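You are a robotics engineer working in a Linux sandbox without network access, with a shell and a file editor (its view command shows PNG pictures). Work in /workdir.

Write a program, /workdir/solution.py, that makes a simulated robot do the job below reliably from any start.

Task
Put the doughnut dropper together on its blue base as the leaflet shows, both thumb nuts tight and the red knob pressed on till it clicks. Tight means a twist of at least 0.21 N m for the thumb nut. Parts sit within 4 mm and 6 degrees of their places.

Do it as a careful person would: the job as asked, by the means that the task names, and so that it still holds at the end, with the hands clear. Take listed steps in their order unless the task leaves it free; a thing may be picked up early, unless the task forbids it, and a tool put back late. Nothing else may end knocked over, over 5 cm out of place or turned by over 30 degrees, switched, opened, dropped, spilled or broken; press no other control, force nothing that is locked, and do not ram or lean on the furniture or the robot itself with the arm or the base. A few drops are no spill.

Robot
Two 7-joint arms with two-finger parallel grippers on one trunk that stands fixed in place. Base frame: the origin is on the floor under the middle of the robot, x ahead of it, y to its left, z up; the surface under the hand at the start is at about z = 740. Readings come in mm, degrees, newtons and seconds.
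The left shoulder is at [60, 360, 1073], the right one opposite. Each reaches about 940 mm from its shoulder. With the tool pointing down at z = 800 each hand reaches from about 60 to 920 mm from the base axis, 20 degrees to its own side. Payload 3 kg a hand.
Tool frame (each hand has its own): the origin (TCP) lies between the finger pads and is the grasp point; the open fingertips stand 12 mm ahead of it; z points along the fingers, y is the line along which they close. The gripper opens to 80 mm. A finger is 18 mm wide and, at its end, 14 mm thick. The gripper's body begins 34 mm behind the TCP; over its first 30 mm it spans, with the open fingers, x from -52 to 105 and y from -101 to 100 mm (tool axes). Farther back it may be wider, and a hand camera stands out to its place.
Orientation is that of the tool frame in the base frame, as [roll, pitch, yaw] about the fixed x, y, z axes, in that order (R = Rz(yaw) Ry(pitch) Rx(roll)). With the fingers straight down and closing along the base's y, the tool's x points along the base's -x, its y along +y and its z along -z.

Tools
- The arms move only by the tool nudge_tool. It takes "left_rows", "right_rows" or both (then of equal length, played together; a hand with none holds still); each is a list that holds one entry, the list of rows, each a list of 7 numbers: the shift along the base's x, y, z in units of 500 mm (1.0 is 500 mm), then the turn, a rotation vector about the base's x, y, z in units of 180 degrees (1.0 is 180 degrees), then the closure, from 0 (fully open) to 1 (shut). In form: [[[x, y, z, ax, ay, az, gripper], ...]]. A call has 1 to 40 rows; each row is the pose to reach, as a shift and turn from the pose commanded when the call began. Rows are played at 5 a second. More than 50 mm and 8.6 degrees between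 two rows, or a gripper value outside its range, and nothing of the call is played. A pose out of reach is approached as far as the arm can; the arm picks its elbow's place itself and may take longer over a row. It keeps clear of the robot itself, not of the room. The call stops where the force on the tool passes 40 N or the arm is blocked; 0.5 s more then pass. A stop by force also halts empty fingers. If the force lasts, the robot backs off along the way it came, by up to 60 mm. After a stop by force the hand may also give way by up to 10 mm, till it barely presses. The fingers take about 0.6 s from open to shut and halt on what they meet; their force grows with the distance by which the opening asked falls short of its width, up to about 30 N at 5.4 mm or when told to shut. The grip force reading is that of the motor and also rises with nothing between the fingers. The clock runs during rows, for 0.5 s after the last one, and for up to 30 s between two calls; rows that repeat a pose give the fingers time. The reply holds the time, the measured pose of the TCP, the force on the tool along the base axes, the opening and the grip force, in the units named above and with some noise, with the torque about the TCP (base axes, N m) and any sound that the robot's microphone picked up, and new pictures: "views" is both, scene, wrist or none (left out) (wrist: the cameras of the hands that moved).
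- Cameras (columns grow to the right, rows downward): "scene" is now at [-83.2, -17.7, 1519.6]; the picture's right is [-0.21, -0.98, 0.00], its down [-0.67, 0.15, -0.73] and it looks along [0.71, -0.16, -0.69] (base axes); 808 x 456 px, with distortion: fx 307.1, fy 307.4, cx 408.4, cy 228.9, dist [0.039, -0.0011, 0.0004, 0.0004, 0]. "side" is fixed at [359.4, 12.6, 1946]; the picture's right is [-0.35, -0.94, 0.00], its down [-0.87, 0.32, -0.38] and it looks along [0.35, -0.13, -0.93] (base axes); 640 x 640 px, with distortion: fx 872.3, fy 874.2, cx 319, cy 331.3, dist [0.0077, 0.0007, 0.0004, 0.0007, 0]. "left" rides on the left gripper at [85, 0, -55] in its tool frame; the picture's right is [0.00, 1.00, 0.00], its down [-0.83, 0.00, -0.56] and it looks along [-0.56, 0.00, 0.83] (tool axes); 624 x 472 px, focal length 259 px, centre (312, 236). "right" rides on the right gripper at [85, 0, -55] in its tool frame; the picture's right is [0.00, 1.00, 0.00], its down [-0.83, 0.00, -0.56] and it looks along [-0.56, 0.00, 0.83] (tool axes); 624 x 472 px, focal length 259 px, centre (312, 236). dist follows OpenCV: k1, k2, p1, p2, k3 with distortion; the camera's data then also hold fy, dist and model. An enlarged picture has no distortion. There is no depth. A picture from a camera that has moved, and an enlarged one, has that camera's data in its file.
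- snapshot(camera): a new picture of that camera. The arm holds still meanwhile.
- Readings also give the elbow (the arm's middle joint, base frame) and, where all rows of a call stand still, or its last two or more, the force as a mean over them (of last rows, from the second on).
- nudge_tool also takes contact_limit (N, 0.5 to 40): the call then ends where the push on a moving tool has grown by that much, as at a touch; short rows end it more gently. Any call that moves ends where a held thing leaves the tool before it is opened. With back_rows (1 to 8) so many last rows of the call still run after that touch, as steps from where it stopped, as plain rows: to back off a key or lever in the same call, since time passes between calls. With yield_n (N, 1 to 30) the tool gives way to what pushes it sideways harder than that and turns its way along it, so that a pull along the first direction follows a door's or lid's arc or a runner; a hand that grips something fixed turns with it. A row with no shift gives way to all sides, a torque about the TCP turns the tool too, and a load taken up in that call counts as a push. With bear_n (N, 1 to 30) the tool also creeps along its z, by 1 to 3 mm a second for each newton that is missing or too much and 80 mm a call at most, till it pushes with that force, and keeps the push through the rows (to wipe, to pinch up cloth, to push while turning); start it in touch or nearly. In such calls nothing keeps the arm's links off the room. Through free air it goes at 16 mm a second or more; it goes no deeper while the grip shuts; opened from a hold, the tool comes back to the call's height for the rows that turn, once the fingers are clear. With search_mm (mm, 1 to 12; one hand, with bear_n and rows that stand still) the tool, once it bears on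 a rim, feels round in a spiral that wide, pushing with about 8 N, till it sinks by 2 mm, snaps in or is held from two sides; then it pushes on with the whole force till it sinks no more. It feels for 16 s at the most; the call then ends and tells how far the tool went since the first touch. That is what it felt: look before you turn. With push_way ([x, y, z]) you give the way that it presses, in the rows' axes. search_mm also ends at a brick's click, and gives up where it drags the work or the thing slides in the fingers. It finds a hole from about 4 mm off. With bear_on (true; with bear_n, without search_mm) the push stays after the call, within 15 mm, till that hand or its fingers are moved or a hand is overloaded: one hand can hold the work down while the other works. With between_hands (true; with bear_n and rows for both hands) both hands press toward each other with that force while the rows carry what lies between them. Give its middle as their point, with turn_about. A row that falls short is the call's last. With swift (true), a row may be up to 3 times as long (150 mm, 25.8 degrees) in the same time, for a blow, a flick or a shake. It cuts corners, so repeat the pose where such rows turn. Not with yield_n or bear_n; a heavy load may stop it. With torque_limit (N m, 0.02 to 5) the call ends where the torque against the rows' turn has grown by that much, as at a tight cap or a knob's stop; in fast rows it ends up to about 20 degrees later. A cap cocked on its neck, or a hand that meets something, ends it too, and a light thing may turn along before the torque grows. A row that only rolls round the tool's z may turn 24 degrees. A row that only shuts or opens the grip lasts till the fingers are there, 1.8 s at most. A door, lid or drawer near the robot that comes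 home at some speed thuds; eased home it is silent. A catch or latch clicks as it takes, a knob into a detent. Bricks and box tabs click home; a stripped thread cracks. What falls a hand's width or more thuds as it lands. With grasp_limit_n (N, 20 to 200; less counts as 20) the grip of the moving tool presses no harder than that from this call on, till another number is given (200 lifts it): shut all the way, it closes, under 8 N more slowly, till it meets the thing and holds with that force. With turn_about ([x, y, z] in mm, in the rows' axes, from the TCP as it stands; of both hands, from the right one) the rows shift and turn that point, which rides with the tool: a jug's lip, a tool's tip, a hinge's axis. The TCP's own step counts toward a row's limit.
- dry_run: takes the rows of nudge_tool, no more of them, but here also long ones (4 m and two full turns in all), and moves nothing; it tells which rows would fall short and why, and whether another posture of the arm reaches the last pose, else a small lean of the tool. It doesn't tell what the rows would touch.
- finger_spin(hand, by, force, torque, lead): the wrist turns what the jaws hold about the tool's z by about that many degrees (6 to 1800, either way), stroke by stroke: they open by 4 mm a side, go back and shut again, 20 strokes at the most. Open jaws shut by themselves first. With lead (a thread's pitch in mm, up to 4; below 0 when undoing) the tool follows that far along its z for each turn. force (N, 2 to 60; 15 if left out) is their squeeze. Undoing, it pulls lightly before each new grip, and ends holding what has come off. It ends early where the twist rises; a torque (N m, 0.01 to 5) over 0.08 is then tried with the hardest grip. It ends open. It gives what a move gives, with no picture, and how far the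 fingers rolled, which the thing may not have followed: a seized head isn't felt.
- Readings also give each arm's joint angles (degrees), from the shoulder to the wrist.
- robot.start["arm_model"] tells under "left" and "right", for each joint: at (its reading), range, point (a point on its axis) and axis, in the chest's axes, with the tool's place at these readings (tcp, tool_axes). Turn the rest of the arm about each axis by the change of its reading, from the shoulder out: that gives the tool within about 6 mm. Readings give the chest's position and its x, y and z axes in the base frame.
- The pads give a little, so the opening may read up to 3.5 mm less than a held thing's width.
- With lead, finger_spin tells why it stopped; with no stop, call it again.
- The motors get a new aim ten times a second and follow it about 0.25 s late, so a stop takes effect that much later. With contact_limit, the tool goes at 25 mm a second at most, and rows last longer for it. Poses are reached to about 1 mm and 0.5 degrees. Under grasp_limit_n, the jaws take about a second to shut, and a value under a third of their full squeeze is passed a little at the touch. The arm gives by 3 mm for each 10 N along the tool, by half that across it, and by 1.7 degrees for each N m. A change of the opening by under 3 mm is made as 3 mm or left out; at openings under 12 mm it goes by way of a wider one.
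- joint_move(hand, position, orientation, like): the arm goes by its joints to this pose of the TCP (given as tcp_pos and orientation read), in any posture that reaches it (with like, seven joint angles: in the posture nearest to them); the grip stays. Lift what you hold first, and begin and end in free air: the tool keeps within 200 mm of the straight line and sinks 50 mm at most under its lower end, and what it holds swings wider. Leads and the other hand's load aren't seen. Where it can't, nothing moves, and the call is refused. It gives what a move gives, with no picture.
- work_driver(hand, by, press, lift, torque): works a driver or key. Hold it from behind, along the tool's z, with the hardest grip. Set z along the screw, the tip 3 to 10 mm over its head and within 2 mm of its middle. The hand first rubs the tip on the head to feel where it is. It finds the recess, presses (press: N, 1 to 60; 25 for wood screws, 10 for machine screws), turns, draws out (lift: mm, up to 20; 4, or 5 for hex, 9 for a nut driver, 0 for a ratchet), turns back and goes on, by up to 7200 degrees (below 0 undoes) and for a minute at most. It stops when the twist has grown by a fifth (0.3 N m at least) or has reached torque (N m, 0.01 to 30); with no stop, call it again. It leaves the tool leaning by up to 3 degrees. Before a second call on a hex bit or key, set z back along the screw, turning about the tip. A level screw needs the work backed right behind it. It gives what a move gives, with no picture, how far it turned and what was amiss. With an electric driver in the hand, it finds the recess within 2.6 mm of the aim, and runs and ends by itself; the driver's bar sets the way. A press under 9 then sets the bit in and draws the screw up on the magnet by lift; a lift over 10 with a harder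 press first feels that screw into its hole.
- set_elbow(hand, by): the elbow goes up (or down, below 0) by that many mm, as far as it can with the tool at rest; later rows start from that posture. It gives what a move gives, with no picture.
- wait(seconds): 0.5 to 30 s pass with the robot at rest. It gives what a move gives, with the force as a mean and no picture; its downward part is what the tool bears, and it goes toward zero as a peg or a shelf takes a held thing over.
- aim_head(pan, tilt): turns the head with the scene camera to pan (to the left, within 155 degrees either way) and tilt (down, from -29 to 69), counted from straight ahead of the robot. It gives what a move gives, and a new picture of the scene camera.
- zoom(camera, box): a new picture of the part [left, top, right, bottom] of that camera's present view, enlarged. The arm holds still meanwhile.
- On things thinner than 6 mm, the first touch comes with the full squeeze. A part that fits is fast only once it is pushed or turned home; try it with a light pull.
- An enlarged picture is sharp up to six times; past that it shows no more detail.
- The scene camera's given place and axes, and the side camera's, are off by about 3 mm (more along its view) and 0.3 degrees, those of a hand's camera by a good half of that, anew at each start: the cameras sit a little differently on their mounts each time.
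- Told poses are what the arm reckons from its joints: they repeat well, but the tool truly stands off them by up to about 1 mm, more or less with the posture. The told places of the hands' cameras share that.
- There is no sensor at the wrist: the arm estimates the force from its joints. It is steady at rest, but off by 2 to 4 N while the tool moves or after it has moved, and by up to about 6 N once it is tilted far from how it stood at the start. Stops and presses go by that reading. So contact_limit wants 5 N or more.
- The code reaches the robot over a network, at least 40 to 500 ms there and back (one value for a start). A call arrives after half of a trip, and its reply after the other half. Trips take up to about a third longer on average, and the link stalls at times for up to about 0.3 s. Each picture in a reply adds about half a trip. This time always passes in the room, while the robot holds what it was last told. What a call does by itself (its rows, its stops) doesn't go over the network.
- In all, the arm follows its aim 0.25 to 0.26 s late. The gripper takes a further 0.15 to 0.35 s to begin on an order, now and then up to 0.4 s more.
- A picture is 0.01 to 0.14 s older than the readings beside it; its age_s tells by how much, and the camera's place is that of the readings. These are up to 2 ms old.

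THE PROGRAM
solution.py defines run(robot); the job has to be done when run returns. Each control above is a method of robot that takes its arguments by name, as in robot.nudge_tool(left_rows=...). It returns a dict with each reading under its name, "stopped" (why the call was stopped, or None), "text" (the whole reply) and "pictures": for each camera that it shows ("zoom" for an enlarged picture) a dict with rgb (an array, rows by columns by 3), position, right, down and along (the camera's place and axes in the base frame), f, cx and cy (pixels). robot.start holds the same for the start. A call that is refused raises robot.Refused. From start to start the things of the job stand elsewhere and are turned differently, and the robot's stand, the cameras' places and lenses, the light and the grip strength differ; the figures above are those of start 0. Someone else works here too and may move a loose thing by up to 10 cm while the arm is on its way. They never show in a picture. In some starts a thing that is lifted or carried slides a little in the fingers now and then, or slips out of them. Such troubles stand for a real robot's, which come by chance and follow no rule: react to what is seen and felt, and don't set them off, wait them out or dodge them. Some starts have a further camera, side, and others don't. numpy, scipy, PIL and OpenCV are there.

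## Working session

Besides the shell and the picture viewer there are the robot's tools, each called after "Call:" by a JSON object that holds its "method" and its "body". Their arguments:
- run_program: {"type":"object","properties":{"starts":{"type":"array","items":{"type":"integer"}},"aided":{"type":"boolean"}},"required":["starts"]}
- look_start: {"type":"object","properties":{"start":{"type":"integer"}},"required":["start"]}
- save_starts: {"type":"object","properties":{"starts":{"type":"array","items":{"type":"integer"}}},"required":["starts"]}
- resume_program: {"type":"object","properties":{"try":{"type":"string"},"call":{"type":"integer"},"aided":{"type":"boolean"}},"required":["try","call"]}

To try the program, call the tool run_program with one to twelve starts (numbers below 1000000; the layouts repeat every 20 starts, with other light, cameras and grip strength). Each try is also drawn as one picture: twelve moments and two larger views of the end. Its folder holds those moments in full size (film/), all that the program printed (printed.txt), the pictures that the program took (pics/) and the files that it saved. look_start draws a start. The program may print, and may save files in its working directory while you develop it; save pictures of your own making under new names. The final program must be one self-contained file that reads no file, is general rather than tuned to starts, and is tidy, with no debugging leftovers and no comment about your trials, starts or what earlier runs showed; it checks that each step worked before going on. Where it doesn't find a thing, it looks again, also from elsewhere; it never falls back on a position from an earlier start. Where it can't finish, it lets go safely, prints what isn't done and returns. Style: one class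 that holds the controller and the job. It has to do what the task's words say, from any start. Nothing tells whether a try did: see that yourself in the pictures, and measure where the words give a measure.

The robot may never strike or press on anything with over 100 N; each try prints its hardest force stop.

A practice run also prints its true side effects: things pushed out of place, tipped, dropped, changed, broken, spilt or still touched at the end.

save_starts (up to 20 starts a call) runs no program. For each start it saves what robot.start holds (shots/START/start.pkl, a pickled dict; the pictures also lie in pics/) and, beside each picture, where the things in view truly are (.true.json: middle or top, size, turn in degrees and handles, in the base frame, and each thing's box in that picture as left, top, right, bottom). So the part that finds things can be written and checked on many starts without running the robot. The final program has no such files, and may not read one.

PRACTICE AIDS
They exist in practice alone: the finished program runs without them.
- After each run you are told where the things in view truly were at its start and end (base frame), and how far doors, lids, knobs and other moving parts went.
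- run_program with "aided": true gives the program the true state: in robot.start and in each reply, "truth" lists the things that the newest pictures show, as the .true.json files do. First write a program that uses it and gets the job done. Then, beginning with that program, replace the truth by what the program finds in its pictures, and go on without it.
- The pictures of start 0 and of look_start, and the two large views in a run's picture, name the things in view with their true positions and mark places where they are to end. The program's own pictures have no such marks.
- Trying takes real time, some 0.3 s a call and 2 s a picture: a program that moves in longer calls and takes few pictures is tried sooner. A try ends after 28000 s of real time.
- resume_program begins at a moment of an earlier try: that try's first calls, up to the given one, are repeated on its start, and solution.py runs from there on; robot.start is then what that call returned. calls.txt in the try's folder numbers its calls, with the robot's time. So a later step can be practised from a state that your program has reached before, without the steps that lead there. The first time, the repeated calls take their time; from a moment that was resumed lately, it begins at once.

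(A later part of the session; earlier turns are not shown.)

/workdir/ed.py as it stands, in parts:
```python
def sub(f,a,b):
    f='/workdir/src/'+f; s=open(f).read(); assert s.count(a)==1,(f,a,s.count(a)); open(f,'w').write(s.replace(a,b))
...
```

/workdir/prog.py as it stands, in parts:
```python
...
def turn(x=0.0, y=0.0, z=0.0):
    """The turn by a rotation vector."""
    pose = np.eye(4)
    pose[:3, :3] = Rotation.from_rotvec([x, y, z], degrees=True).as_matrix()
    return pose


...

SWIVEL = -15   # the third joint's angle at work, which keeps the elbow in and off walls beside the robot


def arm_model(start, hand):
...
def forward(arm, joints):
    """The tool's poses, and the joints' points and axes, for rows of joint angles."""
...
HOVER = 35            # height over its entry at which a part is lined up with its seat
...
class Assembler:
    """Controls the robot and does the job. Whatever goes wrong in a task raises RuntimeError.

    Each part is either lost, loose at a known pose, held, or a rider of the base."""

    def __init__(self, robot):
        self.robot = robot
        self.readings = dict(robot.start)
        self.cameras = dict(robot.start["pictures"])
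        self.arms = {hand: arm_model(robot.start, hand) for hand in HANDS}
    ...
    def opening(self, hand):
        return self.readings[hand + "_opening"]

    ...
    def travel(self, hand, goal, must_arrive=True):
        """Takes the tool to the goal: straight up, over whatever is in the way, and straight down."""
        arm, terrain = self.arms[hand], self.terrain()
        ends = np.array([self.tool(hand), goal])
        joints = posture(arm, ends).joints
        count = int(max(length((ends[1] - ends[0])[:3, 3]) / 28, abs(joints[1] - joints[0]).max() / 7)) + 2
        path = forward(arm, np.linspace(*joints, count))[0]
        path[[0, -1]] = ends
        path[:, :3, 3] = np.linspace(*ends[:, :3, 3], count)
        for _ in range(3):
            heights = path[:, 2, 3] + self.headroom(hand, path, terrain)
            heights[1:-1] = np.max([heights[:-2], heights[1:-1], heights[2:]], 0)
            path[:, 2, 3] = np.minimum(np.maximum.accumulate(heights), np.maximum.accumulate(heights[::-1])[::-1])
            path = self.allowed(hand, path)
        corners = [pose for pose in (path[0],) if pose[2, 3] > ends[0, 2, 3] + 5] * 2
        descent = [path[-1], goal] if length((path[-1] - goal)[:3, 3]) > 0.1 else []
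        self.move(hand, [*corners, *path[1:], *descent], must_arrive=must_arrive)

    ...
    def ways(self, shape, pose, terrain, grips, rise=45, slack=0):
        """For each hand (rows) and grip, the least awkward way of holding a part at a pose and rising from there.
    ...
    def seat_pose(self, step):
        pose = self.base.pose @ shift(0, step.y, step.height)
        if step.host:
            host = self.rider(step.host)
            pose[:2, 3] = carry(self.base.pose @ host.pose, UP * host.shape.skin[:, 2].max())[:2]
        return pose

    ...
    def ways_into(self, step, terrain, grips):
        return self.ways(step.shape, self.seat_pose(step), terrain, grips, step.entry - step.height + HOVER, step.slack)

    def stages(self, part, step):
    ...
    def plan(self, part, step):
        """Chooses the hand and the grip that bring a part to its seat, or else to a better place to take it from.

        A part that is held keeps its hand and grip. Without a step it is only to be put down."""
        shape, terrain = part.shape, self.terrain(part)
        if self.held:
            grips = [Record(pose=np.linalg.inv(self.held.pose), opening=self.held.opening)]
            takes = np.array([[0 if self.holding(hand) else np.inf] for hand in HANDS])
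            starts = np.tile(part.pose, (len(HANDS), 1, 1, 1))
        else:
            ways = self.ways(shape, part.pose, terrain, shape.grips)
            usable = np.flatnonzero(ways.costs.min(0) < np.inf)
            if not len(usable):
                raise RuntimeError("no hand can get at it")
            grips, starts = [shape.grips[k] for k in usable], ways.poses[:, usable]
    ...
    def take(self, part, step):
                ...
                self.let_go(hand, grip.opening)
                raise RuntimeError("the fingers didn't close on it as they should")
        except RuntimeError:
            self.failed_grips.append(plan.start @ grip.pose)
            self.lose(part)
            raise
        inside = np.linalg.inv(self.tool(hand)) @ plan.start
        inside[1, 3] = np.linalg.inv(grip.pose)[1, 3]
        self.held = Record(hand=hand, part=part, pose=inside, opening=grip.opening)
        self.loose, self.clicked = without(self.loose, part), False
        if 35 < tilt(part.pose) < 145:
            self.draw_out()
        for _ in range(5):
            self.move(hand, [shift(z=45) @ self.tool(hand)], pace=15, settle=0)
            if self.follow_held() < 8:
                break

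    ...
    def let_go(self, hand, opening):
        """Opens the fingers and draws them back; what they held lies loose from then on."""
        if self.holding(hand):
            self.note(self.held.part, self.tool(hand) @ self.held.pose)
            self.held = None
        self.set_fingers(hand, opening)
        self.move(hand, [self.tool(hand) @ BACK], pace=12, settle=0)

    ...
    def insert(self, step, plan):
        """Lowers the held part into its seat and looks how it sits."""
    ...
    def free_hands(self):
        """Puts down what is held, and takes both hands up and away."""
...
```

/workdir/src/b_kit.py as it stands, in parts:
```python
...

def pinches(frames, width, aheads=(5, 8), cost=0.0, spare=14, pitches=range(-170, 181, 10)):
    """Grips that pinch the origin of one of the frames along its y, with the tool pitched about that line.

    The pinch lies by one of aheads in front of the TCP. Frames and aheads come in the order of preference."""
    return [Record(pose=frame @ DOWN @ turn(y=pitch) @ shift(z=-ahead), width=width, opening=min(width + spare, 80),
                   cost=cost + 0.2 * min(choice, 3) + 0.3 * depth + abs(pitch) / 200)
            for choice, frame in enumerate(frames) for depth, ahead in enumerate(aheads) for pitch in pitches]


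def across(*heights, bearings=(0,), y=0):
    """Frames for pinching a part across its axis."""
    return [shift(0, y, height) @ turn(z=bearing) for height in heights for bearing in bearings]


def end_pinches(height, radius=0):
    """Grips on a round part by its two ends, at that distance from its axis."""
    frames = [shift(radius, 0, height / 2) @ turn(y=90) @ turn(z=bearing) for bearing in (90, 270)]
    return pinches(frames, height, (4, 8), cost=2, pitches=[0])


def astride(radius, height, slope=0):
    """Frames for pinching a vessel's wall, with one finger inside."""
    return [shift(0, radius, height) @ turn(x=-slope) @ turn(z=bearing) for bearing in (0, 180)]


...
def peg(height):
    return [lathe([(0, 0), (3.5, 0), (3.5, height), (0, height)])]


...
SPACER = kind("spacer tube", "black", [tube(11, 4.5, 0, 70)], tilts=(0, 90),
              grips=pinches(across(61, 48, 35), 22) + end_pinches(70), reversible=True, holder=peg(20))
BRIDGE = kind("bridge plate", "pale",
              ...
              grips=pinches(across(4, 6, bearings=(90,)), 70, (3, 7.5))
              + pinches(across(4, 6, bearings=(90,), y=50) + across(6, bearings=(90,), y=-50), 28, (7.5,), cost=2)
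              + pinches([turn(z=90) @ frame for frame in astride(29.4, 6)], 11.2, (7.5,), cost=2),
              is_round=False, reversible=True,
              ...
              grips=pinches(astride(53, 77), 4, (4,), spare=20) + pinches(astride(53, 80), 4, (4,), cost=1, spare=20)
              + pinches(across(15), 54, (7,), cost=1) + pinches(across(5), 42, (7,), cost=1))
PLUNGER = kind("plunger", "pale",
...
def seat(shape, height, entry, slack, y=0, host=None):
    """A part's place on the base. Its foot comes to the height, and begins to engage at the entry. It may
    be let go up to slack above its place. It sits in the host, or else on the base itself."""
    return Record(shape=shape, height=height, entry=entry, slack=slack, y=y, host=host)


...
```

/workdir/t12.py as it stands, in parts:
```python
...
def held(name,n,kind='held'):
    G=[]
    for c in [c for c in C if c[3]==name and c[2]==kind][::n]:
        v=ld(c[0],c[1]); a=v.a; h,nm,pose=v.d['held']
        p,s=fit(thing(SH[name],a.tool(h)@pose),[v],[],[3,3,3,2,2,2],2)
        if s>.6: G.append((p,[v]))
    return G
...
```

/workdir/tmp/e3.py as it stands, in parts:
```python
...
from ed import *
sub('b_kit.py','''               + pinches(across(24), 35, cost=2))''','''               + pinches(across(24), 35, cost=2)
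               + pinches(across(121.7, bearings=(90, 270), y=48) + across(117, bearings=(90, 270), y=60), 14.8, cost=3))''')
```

```bash
cd /workdir; sed -n 761,1041p src/e_job.py; cat devrun.py
```

```text
            clear = shifts[lift_needed(terrain, points + shifts[:, None], 5) < 15]
            if len(clear):
                self.feel(hand, shift(*clear[length(clear).argmin()]) @ self.tool(hand), 3, limit=12)

    def reach_for(self, hand, goal, opening):
        """Brings the open fingers gently around what they are to grip."""
        self.closure[hand] = 1 - opening / 80
        near = goal @ BACK
        self.travel(hand, shift(z=self.headroom(hand, near, self.terrain())) @ near)
        if not (self.feel(hand, near, 2) and self.feel(hand, goal, 2.5)):
            self.move(hand, [self.tool(hand) @ BACK], pace=12)
            raise RuntimeError("something is in the hand's way")

    def let_go(self, hand, opening):
        """Opens the fingers and draws them back; what they held lies loose from then on."""
        if self.holding(hand):
            self.note(self.held.part, self.tool(hand) @ self.held.pose)
            self.held = None
        self.set_fingers(hand, opening)
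        self.move(hand, [self.tool(hand) @ BACK], pace=12, settle=0)

    def tool_for(self, pose):
        """The tool's pose that puts the held part at a pose."""
        return pose @ np.linalg.inv(self.held.pose)

    def bring(self, step):
        """Carries the held part to over its next place, and plans anew if it turns in the fingers on the way.

        To a seat it goes low over the free ground before the base, not high over the other parts."""
        for _ in range(4):
            plan = self.plan(self.held.part, step)
            hand, goal = plan.hand, self.tool_for(shift(z=25) @ plan.end)
            if plan.final:
                goal = self.tool_for(raised(plan.end, step.entry + HOVER - step.height - plan.lift))
            if plan.final and length((goal - self.tool(hand))[:2, 3]) > 100:
                berth = 85 + length(step.shape.skin[:, :2]).max()
                self.travel_over(hand, shift(*-berth * self.base.pose[:3, 0] - 300 * UP) @ goal, 20)
            self.travel(hand, goal)
            if self.follow_held() < 8:
                return plan
        raise RuntimeError("it keeps turning in the fingers")

    def set_down(self, pose):
        """Lowers the held part onto a free spot, and looks how it has come to rest."""
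        hand, part = self.held.hand, self.held.part
        self.feel(hand, self.tool_for(shift(z=-1) @ pose), 5, limit=6)
        self.move(hand, [shift(z=2) @ self.tool(hand)], settle=0)
        self.let_go(hand, self.held.opening)
        if not self.inspect(part, self.fallen(part, pose)):
            raise RuntimeError("it didn't stay where it was put")

    def line_up(self, step):
        """Measures the held part and its seat from close by."""
        hand = self.held.hand
        if step.shape is BRIDGE:
            over = self.tool(hand)
            self.move(hand, [over @ shift(y=45)], pace=15)
            self.follow_base(hand)
            self.move(hand, [over], pace=15)
        else:
            self.follow_base(hand)
        if step.host is PLUNGER:
            self.follow_rider(hand, self.rider(PLUNGER))
        if step.y or step.host is PLUNGER:
            mouth = carry(self.seat_pose(step), UP * (step.entry - step.height))
            view = self.picture(hand, box_around(mouth[None], 14))
            freedom = 0.7, 0.7, 0.2, 0, 0, 0
            self.base.pose = fit(self.base, [view], self.scene(self.base), freedom, reach=1, pivot=mouth)[0]
        self.follow_held()

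    def insert(self, step, plan):
        """Lowers the held part into its seat and looks how it sits."""
        hand, part = self.held.hand, self.held.part
        spin = np.linalg.inv(raised(self.seat_pose(step), plan.lift)) @ plan.end

        def tool_at(height, x=0.0, y=0.0):
            return self.tool_for(shift(x, y, height - step.height) @ self.seat_pose(step) @ spin)

        for aside in 1.2 * np.array([(0, 0), (0, 0), (1, 0), (-1, 0), (0, 1), (0, -1)]):
            self.line_up(step)
            self.go_exactly(hand, tool_at(step.entry + 4, *aside))
            depth = step.height + (plan.lift or -3)
            if self.feel(hand, tool_at(depth, *aside), 8 if step.shape is KNOB else 5.5):
                break
            self.move(hand, [shift(z=(tool_at(step.entry + HOVER) - self.tool(hand))[2, 3]) @ self.tool(hand)], pace=15)
        else:
            if step.host and step.host is self.base.riders[-1].shape:
                self.disown()
            raise RuntimeError("it doesn't go into its place")
        self.let_go(hand, min(self.held.opening, self.opening(hand) + 14))
        part.pose = self.seat_pose(step) @ spin
        self.stand_over(hand, self.tool(hand), 45)
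        pose = self.refit(hand, part, self.scene(part), (3, 3, 3))
        if pose is None or not self.sits(moved(part, pose), step):
            self.lose(part)
            raise RuntimeError("it doesn't seem to sit right")
        part.pose = pose

    def approach(self, rider, grip, play=(5, 5, 0.9)):
        """Measures a mounted part from over a grip on it. Returns the hand, and the tool's pose for that grip."""
        def upright():
            return self.base.pose @ shift(*rider.pose[:3, 3])

        ways = self.ways(rider.shape, upright(), self.terrain(), [grip])
        if ways.costs.min() == np.inf:
            raise RuntimeError("no hand can get at it")
        row = ways.costs.argmin()
        hand, grip_pose = HANDS[row], np.linalg.inv(upright()) @ ways.poses[row, 0] @ grip.pose
        self.stand_over(hand, upright() @ grip_pose)
        self.follow_base(hand)
        if not self.follow_rider(hand, rider, play):
            raise RuntimeError("it isn't to be seen in its place")
        return hand, upright() @ grip_pose

    # ---- the job

    def prepare(self):
        for hand in HANDS:
            self.calibrate(hand)
        self.find_kit()
        self.find_lost()

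    def build(self, count):
        """Mounts parts in the leaflet's order till there are so many on the base."""
        for step in LEAFLET[len(self.base.riders):count]:
            self.mount(step)

    def can_grip(self, part, *removed):
        return self.ways(part.shape, part.pose, self.terrain(part, *removed), part.shape.grips).costs.min() < np.inf

    def make_way(self, part):
        """Moves away a loose part that keeps the hands from this one."""
        others = without(self.loose, part)
        others.sort(key=lambda other: length(middle_of(other) - middle_of(part)) - other.shape.radius)
        for count, other in enumerate(others[:4], 1):
            if self.can_grip(part, *others[:count]):
                self.take(other, None)
                self.set_down(self.bring(None).end)
                self.routes.clear()
                return
        self.lose(part)
        raise RuntimeError("no hand can get at it")

    def mount(self, step):
        """Brings a part to its seat, by way of other places if need be, and makes it a rider of the base."""
        self.routes.clear()
        parts = sorted((part for part in self.loose if part.shape is step.shape),
                       key=lambda part: length(middle_of(part) - self.seat_pose(step)[:3, 3]))
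        if not parts:
            raise RuntimeError("it hasn't been found")
        for _ in range(8):
            if self.adopt(step):
                return
            part = next(filter(self.can_grip, parts), None)
            if part is None:
                self.make_way(parts[0])
            else:
                self.take(part, step)
                plan = self.bring(step)
                if plan.final:
                    self.insert(step, plan)
                else:
                    self.set_down(plan.end)
        raise RuntimeError("it can't be brought to its place")

    def spin(self, hand, **arguments):
        """Turns a nut on. Tells how far the fingers rolled, and whether the twist rose to what was asked."""
        reply = self.call("finger_spin", hand=hand, lead=THREAD_PITCH, **arguments)
        rolled = re.search(r"rolled: *-?([\d.]+)", reply["text"])
        return float(rolled[1]) if rolled else 0.0, "rose to the torque" in str(reply["stopped"])

    def tighten(self, step):
        """Runs the last nut down to the bridge, then turns it with the hardest grip till it has resisted thrice."""
        nut, resisted = self.base.riders[-1], 0
        for _ in range(6):
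            nut.pose = shift(0, step.y, nut.pose[2, 3])
            hand, goal = self.approach(nut, NUT_TURNING, (0.9, 0.9, 4))
            self.reach_for(hand, goal, NUT_TURNING.opening)
            to_go = 360 * (nut.pose[2, 3] - NUT_SEATED) / THREAD_PITCH
            if to_go > 270:
                nut.pose[2, 3] -= THREAD_PITCH * self.spin(hand, by=min(to_go, 1800), torque=TWISTS[-1])[0] / 360
            for twist in TWISTS if to_go <= 270 else ():
                if resisted < 3:
                    resisted += self.spin(hand, by=150, force=60, torque=twist)[1]
            self.let_go(hand, NUT_TURNING.opening)
            if resisted == 3:
                return
        raise RuntimeError("it doesn't get tight")

    def press(self):
        """Presses on the knob with the shut fingertips, harder each time, till it clicks."""
        self.build(len(LEAFLET))
        if self.clicked:
            return
        hand, goal = self.approach(self.rider(KNOB), KNOB_PRESSING)
        self.reach_for(hand, goal, 0)
        for limit in (16, 22, 28, 34):
            if not self.clicked:
                self.move(hand, [shift(z=-35) @ goal], pace=2, settle=0, contact_limit=limit)
                self.move(hand, [goal], pace=5, settle=0)
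        if not self.clicked:
            raise RuntimeError("it didn't click")

    def straighten(self):
        """The plunger has play in the hopper. Brings it, by its knob, over the base's middle and along the bridge."""
        knob, plunger = self.rider(KNOB), self.rider(PLUNGER)
        for _ in range(5):
            knob.pose[2, 3] = LEAFLET[-1].height
            hand, goal = self.approach(knob, KNOB_TAKING)
            if not self.follow_rider(hand, plunger):
                raise RuntimeError("it isn't to be seen in its place")
            skew = np.degrees(np.arctan(plunger.pose[1, 0] / plunger.pose[0, 0]))
            if length(knob.pose[:2, 3]) < 1.8 and abs(skew) < 2.5:
                return
            self.reach_for(hand, goal, KNOB_TAKING.opening)
            self.set_fingers(hand, 0)
            lean, tool = self.base.pose[:3, :2] @ knob.pose[:2, 3], self.tool(hand)
            self.move(hand, [shift(*-lean) @ turned(tool, -skew * UP, tool[:3, 3])], pace=1, contact_limit=12)
            knob.pose[:2, 3] = 0
            self.let_go(hand, KNOB_TAKING.opening)
        raise RuntimeError("it still leans")

    def tasks(self):
        yield "find the parts", self.prepare
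        for count, step in enumerate(LEAFLET, 1):
            yield f"fit the {step.shape.name}", partial(self.build, count)
            if step.shape is NUT:
                yield "tighten the thumb nut", partial(self.tighten, step)
        yield "press the knob home", self.press
        yield "set the plunger straight", self.straighten
        yield "clear the hands", self.free_hands

    def free_hands(self):
        """Puts down what is held, and takes both hands up and away."""
        for hand in HANDS:
            if not self.is_parked(hand):
                if not self.holding(hand) and self.opening(hand) > 1:
                    self.set_fingers(hand, self.opening(hand) + 14)
                rise = np.clip(self.headroom(hand, self.tool(hand), self.terrain()), 0, 150) + 30
                above = within_reach(self.arms[hand], shift(z=rise) @ self.tool(hand)[None])
                self.move(hand, above, pace=15, contact_limit=25)
        if self.held:
            hand, part = self.held.hand, self.held.part
            part.pose = self.tool(hand) @ self.held.pose
            try:
                spot = self.plan(part, None).end
                self.travel(hand, self.tool_for(shift(z=25) @ spot))
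            except RuntimeError:
                if not self.held:
                    raise
                spot = self.fallen(part, self.tool(hand) @ self.held.pose)
            self.set_down(spot)
        for hand in HANDS:
            self.park(hand)

    def persist(self, name, task):
        """Does a task; after a trouble it frees the hands, looks at everything anew and begins again."""
        for attempt in range(ATTEMPTS):
            try:
                if attempt:
                    self.free_hands()
                if attempt and task != self.prepare:
                    self.survey()
                task()
                return True
            except RuntimeError as trouble:
                print(f"Trouble in the task to {name}: {trouble}.")
        return False

    def run(self):
        tasks = list(self.tasks())
        while tasks and self.persist(*tasks[0]):
            del tasks[0]
        if tasks:
            with suppress(RuntimeError):
                self.free_hands()
        print("Not done: " + ", ".join(name for name, _ in tasks) if tasks else "The dropper is put together.")


def run(robot):
    Assembler(robot).run()
"""dev wrapper: logs calls, fits, truth; saves states for resuming; can inject drops"""
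import sys,time,pickle,traceback,os,json,re
import numpy as np, cv2
import prog
from prog import *
np.set_printoptions(precision=1,suppress=True,linewidth=200)
TN={'base':'dropper base','drip pan':'drip pan','spacer tube':'spacer tube','bridge plate':'bridge plate','thumb nut':'thumb nut','forming sleeve':'forming sleeve','batter hopper':'batter hopper','plunger':'dropper plunger','knob':'plunger knob'}
SH={s.name:s for s in (BOARD,BASE,PAN,SPACER,BRIDGE,NUT,SLEEVE,HOPPER,PLUNGER,KNOB)}
def drawn(view,things,others=(),col=(0,255,0),text=None,im=None):
    if im is None: im=np.ascontiguousarray(view.rgb[...,::-1].astype(np.uint8))
    for t in things:
        P,_=outline(t,view,[o for o in list(others)+list(view.blockers) if o is not t])
        for u in project(view,P): cv2.circle(im,tuple(np.round((u-.5)*16).astype(int)),13,col,-1,cv2.LINE_AA,4)
    if text: cv2.putText(im,text,(4,14),0,.5,(0,255,255))
    return im
def dump_thing(t): return (getattr(t.shape,'name',None) or next(('H'+k for k,s in SH.items() if s.holder is t.shape),None),t.pose,[dump_thing(r) for r in t.riders],{k:v for k,v in vars(t).items() if k not in('shape','pose','riders')})
def load_thing(d):
    t=thing(SH[d[0]] if d[0] in SH else SH[d[0][1:]].holder,d[1],[load_thing(r) for r in d[2]]); vars(t).update(d[3]); return t
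LISTS=('loose','holders','lost')
def dump_state(a):
    d={}
    for k,v in vars(a).items():
        if k in('robot','held','routes') or callable(v): continue
        if k in('board','base'): d[k]=dump_thing(v)
        elif k in LISTS: d[k]=[dump_thing(t) for t in v]
        elif k=='readings': d[k]={x:y for x,y in v.items() if x not in('pictures','truth')}
        else: d[k]=v
    return d
def load_state(a,d):
    a.lost=[]
    for k,v in d.items():
        setattr(a,k,load_thing(v) if k in('board','base') else [load_thing(t) for t in v] if k in LISTS else v)
    a.lost+=[p for p in a.loose if p.pose is None]; a.loose=[p for p in a.loose if p.pose is not None]
    a.held=None
def run(robot,resume=None,action=None,drops=(),skip=None,upto=None,omit=(),cap=1e9):
    """drops: dicts step (index), at (mm of carrying), optional tilt (deg), up"""
    f=open('out.txt','w',buffering=1); os.makedirs('dbg',exist_ok=True)
    S=Record(n=0,truth={},prev={},depth=0,t0=time.time(),a=None,views=0,quiet=False,stack=[],drops=[dict(d) for d in drops],task=0,path=0)
    def log(*x): print(f'[{S.n}]'+' '*S.depth,*x,file=f)
    class Proxy:
        start=robot.start; Refused=robot.Refused
        def __getattr__(s,name):
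            def g(inject=True,**k):
                h='left' if 'left_rows' in k or k.get('hand')=='left' else 'right'
                a=S.a
                if not a.held: S.path=0
                if inject and name=='nudge_tool' and a.holding(h) and ('bring' in S.stack or 'take' in S.stack or 'insert' in S.stack) and 'mount' in S.stack:
                    rows=k[h+'_rows'][0]; cum=S.path+np.cumsum(length(np.diff(np.r_[[[0,0,0]],np.array(rows)[:,:3]*500],axis=0))); S.path=cum[-1]
                    d=next((d for d in S.drops if d['step']==len(a.base.riders)),None)
                    if d and 'near' in d:
                        here=(a.tool(h)@a.held.pose)[:3,3]; gaps=length((here+np.array(rows)[:,:3]*500-a.seat_pose(LEAFLET[d['step']])[:3,3])[:,:2])
                        d['at']=cum[np.argmax(gaps<d['near'])]-0.01 if (gaps<d['near']).any() and 'bring' in S.stack else 1e9
                    if d and cum[-1]>d['at']:
                        S.drops.remove(d); n=int(np.argmax(cum>d['at'])); op=1-min(80,a.opening(h)+16)/80
                        log('INJECT drop',d)
                        if 'near' in d:
                            prev=np.array(rows[n-1]) if n else np.r_[np.zeros(6),rows[0][6]]; g0=gaps[n-1] if n else length((here-a.seat_pose(LEAFLET[d['step']])[:3,3])[:2])
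                            last=(prev+(np.array(rows[n])-prev)*np.clip((g0-d['near'])/max(g0-gaps[n],1e-3),0,1)).tolist()
                            g(False,**{h+'_rows':[(rows[:n]+[last]+[last[:6]+[op]]*5)[:40]]})
                        elif d.get('tilt'):
                            a.readings.update(g(False,**{h+'_rows':[rows[:n+1]]}))
                            t=a.tool(h); v=t[:3,1]*d['tilt']; m=int(abs(d['tilt'])/8)+1; up=d.get('up',40)
                            rr=[[0,0,up/500*i/m,*(v*i/m/180),rows[0][6]] for i in range(1,m+1)]
                            g(False,**{h+'_rows':[rr+[rr[-1]]+[rr[-1][:6]+[op]]*4]})
                        else:
                            rows=rows[:n+3]; rows=rows+[rows[-1]]*5
                            g(False,**{h+'_rows':[(rows[:n]+[r[:6]+[op] for r in rows[n:n+5]])[:40]]})
                        return g(False,**{h+'_rows':[[[0,0,0.02,0,0,0,op],[0,0,0.04,0,0,0,op]]+[[0,0,0.05,0,0,0,1]]*4]})
                if time.time()-S.t0>cap: raise TimeoutError('cap')
                S.n+=1; r=getattr(robot,name)(**k)
                extra=[x for x in r['text'].split('\n') if not x.startswith(('left_','right_','clock','chest','head pan','right joints allow','left joints allow'))]
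                if name not in('zoom','snapshot') and h+'_tcp_pos' in r:
                    ex=' | '.join(extra).replace('the force on the tool changed by as much as was asked','TOUCH').replace("; the commanded pose now lies on the row's line, as far along as the tool got",'')
                    log('   .',name[:11],h[0],len(k[h+'_rows'][0]) if h+'_rows' in k else '',{x:y for x,y in k.items() if 'rows' not in x and x not in('hand','position','orientation','like')} or '','t',r['clock'],np.array(r[h+'_tcp_pos']),'o',r[h+'_opening'],'F',r[h+'_force'],'q',np.round(r[h+'_joint angles']).astype(int),'elb',np.round(r[h+'_elbow']).astype(int),ex)
                if r.get('truth'):
                    T={}
                    for t in r['truth']: T.setdefault(t['name'],[]).append(t)
                    S.truth=T
                    for n,ts in T.items():
                        for t in ts:
                            old=S.prev.get(n,[])
                            if old and len(old)>=len(ts) and min(np.linalg.norm(np.subtract(t['centre'],o['centre'])) for o in old)>3 and not(S.a.held and TN[S.a.held.part.shape.name]==n): log('   TRUTH moved',n,t['centre'],'yaw',t['yaw'],'tilt',t['tilt'])
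                        if len(ts)>=len(S.prev.get(n,[])): S.prev[n]=ts
                return r
            return g
    ofit=prog.fit; oview=prog.make_view; obest=prog.best_fit
    def mview(p,c,b=()):
        v=oview(p,c,b); v.n=S.n; v.ims=[]
        pickle.dump(dict(rgb=cv2.imencode('.png',p['rgb'])[1],f=p['f'],cx=p['cx'],cy=p['cy'],camera=c,truth=S.truth,state={k:x for k,x in dump_state(S.a).items() if k not in('cameras','arms')},held=S.a.held and (S.a.held.hand,S.a.held.part.shape.name,S.a.held.pose),blockers=[x.pose for x in b],stack=list(S.stack)),open(f'dbg/{S.n:03d}.pkl','wb'))
        cv2.imwrite(f'dbg/{S.n:03d}.jpg',p['rgb'][...,::-1])
        return v
    def report(item,views,others,pose,sup):
        name=getattr(item.shape,'name','pads'); m=carry(pose,item.shape.middle) if pose is not None else np.zeros(3)
        ts=S.truth.get(TN.get(name),[]); e=''
        if ts:
            t=min(ts,key=lambda t:np.linalg.norm(m-t['centre'])); e=f"err {m-t['centre']} ttilt {t['tilt']}"
        if pose is None: return log('   fit',name,'none')
        log('   fit',name,[v.n for v in views],'sup',round(sup,2),m,'tilt',round(float(tilt(pose)),1),'d',m-middle_of(item) if item.pose is not None else '',e)
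        for v in views:
            im=drawn(v,[moved(item,pose)],others,(0,255,0) if sup>SEEN else (0,0,255),None if v.ims else f'{v.n} {name} {round(sup,2)}',v.ims[0] if v.ims else None); v.ims[:]=[im]; cv2.imwrite(f'dbg/{v.n:03d}.jpg',im)
    def lfit(item,views,others,*a,**k):
        pose,sup=ofit(item,views,others,*a,**k)
        if sys._getframe(1).f_code.co_name in('line_up','measure'): report(item,views,others,pose,sup)
        return pose,sup
    def lbest(item,poses,views,others,*a,**k):
        pose,sup=obest(item,poses,views,others,*a,**k)
        if sys._getframe(1).f_code.co_name!='measure': report(item,views,others,pose,sup)
        return pose,sup
    prog.fit=lfit; prog.make_view=mview; prog.best_fit=lbest
    if resume:
        d=pickle.load(open(resume,'rb')); Proxy.start=dict(pickle.load(open('/workdir/shots/0/start.pkl','rb'))); S.n=d.pop('n'); skip=d.pop('task',skip) if skip is None else skip; d.pop('task',0)
    class Dev(Assembler):
        def tasks(self): return [(n,(lambda:None) if any(o in n for o in omit) else t) for n,t in list(Assembler.tasks(self))[skip:upto]]
    def wrap(name):
        o=getattr(Assembler,name)
        def g(a,*x,**k):
            if name=='persist': S.task+=1
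            if name in('persist','survey','mount') and not a.held: pickle.dump(dict(dump_state(a),n=S.n,task=(skip or 0)+S.task-1),open(f'dbg/state{S.n:03d}.st','wb'))
            if name not in('persist',): log(name,*[getattr(getattr(y,'shape',None),'name','') if not isinstance(y,str) else y for y in x[:1]],f'(real {time.time()-S.t0:.0f}s)')
            S.depth+=1; S.stack.append(name)
            before=a.held and a.held.pose
            try: r=o(a,*x,**k)
            except RuntimeError as e:
                if not hasattr(e,'seen'): e.seen=1; log('TROUBLE',e)
                raise
            finally: S.depth-=1; S.stack.pop()
            if name=='plan':
                t0,t1=r.start@r.grip.pose,r.end@r.grip.pose; ang=lambda t:(round(float(np.degrees(np.arctan2(t[1,1],t[0,1])))-90),round(float(tilt(t@DOWN)*np.sign(t[2,0]+1e-3))))
                log('  ->',r.hand,'final' if r.final else f'STAGE tilt {tilt(r.end):.0f}','cost',round(r.cost,2),'w',getattr(r.grip,'width',''),'lift',round(r.lift),'yaw/lean',ang(t0),ang(t1),t0[:3,3],t1[:3,3])
            if name=='follow_held' and (r>3 or length((a.held.pose-before)[:3,3])>2.5): log('  -> held change',(a.held.pose-before)[:3,3],turn_between(before,a.held.pose))
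            if name=='calibrate': log('  ->',np.round((a.mounts[x[0]]-CAMERA_MOUNT)[:3,3],2).tolist())
            if name=='inspect': log('  -> inspect',r)
            if name=='approach': log('  -> rider',x[0].pose[:3,3])
            return r
        setattr(Dev,name,g)
    for n in 'persist calibrate survey measure_base mount plan take bring insert set_down tighten follow_held press prepare free_hands inspect straighten approach make_way shove'.split():
        if hasattr(Assembler,n): wrap(n)
    a=S.a=Dev(Proxy())
    if resume: load_state(a,d)
    try:
        if action: action(a,log)
        else: a.run()
        log('END real',round(time.time()-S.t0))
    except Exception: log('CRASH',traceback.format_exc()); print('CRASH')
    finally: prog.fit=ofit; prog.make_view=oview; prog.best_fit=obest
def start_number(): return int(re.search(r'start(\d+)',os.getcwd())[1])
```

```bash
cd /workdir; cp -r src tmp/src_v50; cat > tmp/p1.py <<'EOF'
import sys; sys.path.insert(0,'/workdir')
from ed import *
sub('d_arm.py','''SWIVEL = -15   # the third joint's angle at work, which keeps the elbow in and off walls beside the robot
''','''SWIVEL = -15      # the third joint's angle at work, which keeps the elbow in and off walls beside the robot
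WRIST_BEND = 65   # a wrist that rolls far is kept bent by so much, or else the elbow swings in its stead
''')
sub('e_job.py','''        path = forward(arm, np.linspace(*joints, count))[0]
''','''        steps, roll = np.linspace(*joints, count), min(abs(joints[1, 4] - joints[0, 4]) / 90, 1)
        steps[:, 5] += roll * max(WRIST_BEND - joints[:, 5].mean(), 0) * np.sin(np.linspace(0, np.pi, count))
        path = forward(arm, steps)[0]
''')
sub('b_kit.py','''def pinches(frames, width, aheads=(5, 8), cost=0.0, spare=14, pitches=range(-170, 181, 10)):''',
'''def pinches(frames, width, aheads=(5, 8), cost=0.0, spare=14, pitches=range(-170, 181, 10), sag=0):''')
sub('b_kit.py','''    The pinch lies by one of aheads in front of the TCP. Frames and aheads come in the order of preference."""''',
'''    The pinch lies by one of aheads in front of the TCP. Frames and aheads come in the order of preference.
    A part may hang askew in a grip far from its middle; sag is what that costs at its seat."""''')
sub('b_kit.py','''                   cost=cost + 0.2 * min(choice, 3) + 0.3 * depth + abs(pitch) / 200)''','''                   cost=cost + 0.2 * min(choice, 3) + 0.3 * depth + abs(pitch) / 200, sag=sag)''')
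sub('b_kit.py','''              + pinches(across(4, 6, bearings=(90,), y=50) + across(6, bearings=(90,), y=-50), 28, (7.5,), cost=2)
              + pinches([turn(z=90) @ frame for frame in astride(29.4, 6)], 11.2, (7.5,), cost=2),''',
'''              + pinches(across(4, 6, bearings=(90,), y=50) + across(6, bearings=(90,), y=-50), 28, (7.5,), 2, sag=5)
              + pinches([turn(z=90) @ frame for frame in astride(29.4, 6)], 11.2, (7.5,), 2, sag=5),''')
sub('b_kit.py','''              grips=pinches(across(61, 48, 35), 22) + end_pinches(70), reversible=True, holder=peg(20))''',
'''              grips=pinches(across(61, 48, 35), 22) + pinches(across(65, 61), 22, (8,), cost=2, spare=7)
              + end_pinches(70), reversible=True, holder=peg(20))''')
sub('b_kit.py','''pinches(across(5), 42, (7,), cost=1))''','''pinches(across(5, 3), 42, (7, 9), cost=1))''')
sub('e_job.py','''        return self.ways(step.shape, self.seat_pose(step), terrain, grips, step.entry - step.height + HOVER, step.slack)
''','''        ways = self.ways(step.shape, self.seat_pose(step), terrain, grips, step.entry - step.height + HOVER, step.slack)
        ways.costs += [grip.sag for grip in grips]
        return ways
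''')
sub('e_job.py','''            grips = [Record(pose=np.linalg.inv(self.held.pose), opening=self.held.opening)]''','''            grips = [Record(pose=np.linalg.inv(self.held.pose), opening=self.held.grip.opening, sag=self.held.grip.sag)]''')
sub('e_job.py','''pose=inside, opening=grip.opening)''','''pose=inside, grip=grip)''')
sub('e_job.py','''        self.let_go(hand, self.held.opening)''','''        self.let_go(hand, self.held.grip.opening)''')
sub('e_job.py','''min(self.held.opening, self.opening(hand) + 14)''','''min(self.held.grip.opening, self.opening(hand) + 14)''')
sub('e_job.py','''            except RuntimeError as trouble:
                print(f"Trouble''','''            except Exception as trouble:
                print(f"Trouble''')
sub('e_job.py','''            with suppress(RuntimeError):
                self.free_hands()''','''            with suppress(Exception):
                self.free_hands()''')
sub('e_job.py','''Whatever goes wrong in a task raises RuntimeError.''','''A check that fails raises RuntimeError, and the task begins anew.''')
EOF
python tmp/p1.py; bash build.sh; awk 'length>120' prog.py; grep -n "held\.opening\|held.grip" prog.py; cat tmp/t10.py; cat tmp/t11.py | head -50; ls runs | tail -15
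```

```text
1444:            grips = [Record(pose=np.linalg.inv(self.held.pose), opening=self.held.grip.opening, sag=self.held.grip.sag)]
1565:        self.let_go(hand, self.held.grip.opening)
1607:        self.let_go(hand, min(self.held.grip.opening, self.opening(hand) + 14))
import sys; sys.path.insert(0,'/workdir')
from off import *
np.set_printoptions(precision=0,suppress=True,linewidth=200)
ang=lambda t:(round(float(np.degrees(np.arctan2(t[1,1],t[0,1])))-90),round(float(tilt(t@DOWN))),round(float(t[1,2]),2))
for f in sys.argv[1:]:
    d=pickle.load(open(f,'rb')); d.pop('n'); d.pop('task')
    a=Assembler(Fake()); load_state(a,d)
    step=LEAFLET[len(a.base.riders)]
    for part in [p for p in a.loose if p.shape is step.shape]:
        t=time.time(); a.routes.clear()
        try:
            r=a.plan(part,step); t0,t1=r.start@r.grip.pose,r.end@r.grip.pose
            print(f[5:],part.shape.name,round(tilt(part.pose)),r.hand,r.final,round(r.cost,1),'endtilt',round(tilt(r.end)),ang(t0),ang(t1),t0[:3,3],t1[:3,3],round(r.lift),'elb',posture(a.arms[r.hand],np.array([t0,t1])).elbow[:,1],round(time.time()-t),'s')
        except RuntimeError as e: print(f,e)
import sys; sys.path.insert(0,'/workdir')
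from off import *
np.set_printoptions(precision=1,suppress=True,linewidth=200)
def state(f,shape):
    d=pickle.load(open(f,'rb')); d.pop('n'); d.pop('task')
    a=Assembler(Fake()); load_state(a,d)
    return a,min([p for p in a.loose if p.shape is shape],key=lambda p:length(middle_of(p)-a.base.pose[:3,3]))
def test(a,part,sets):
    skin=some(part.shape.skin,2000); print(part.shape.name,middle_of(part),tilt(part.pose))
    near=sorted(without(a.loose,part),key=lambda o:length(middle_of(o)-middle_of(part)))[:1]
    for k,g in sets.items():
        g=[x for x in g if suits(x,skin)]
        out=[]
        for rem in ([],near,[a.base]):
            w=a.ways(part.shape,part.pose,a.terrain(part,*rem),g); out.append(((w.costs<np.inf).sum(1),round(w.costs.min(),1)))
        print('  ',k,len(g),*out)
a,p=state('runs/049_start145/dbg/state223.st',SPACER)
test(a,p,{'now':SPACER.grips,'narrow':pinches(across(61,48,35),22,(8,),spare=7),'65':pinches(across(65),22,(8,),spare=14),'65n':pinches(across(65),22,(8,10),spare=7)})
a,p=state('runs/049_start150/dbg/state211.st',NUT)
test(a,p,{'now':NUT.grips,'narrow':pinches(across(10,7),28,(8,),spare=7)})
a,p=state('runs/049_start150/dbg/state445.st',NUT)
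test(a,p,{'now':NUT.grips,'narrow':pinches(across(10,7),28,(8,),spare=7)})
a,p=state('runs/049_start152/dbg/state499.st',HOPPER)
test(a,p,{'now':HOPPER.grips,'sp':pinches(across(5,3),42,(7,9)),'sh':pinches(across(15,13),54,(7,9)),'ast':pinches(astride(19.5,5),3,(8,),spare=12)})
046_start143
047_start142
048_start143
049_start144
049_start145
049_start146
049_start147
049_start148
049_start149
049_start150
049_start151
049_start152
049_start153
049_start154
049_start155
```

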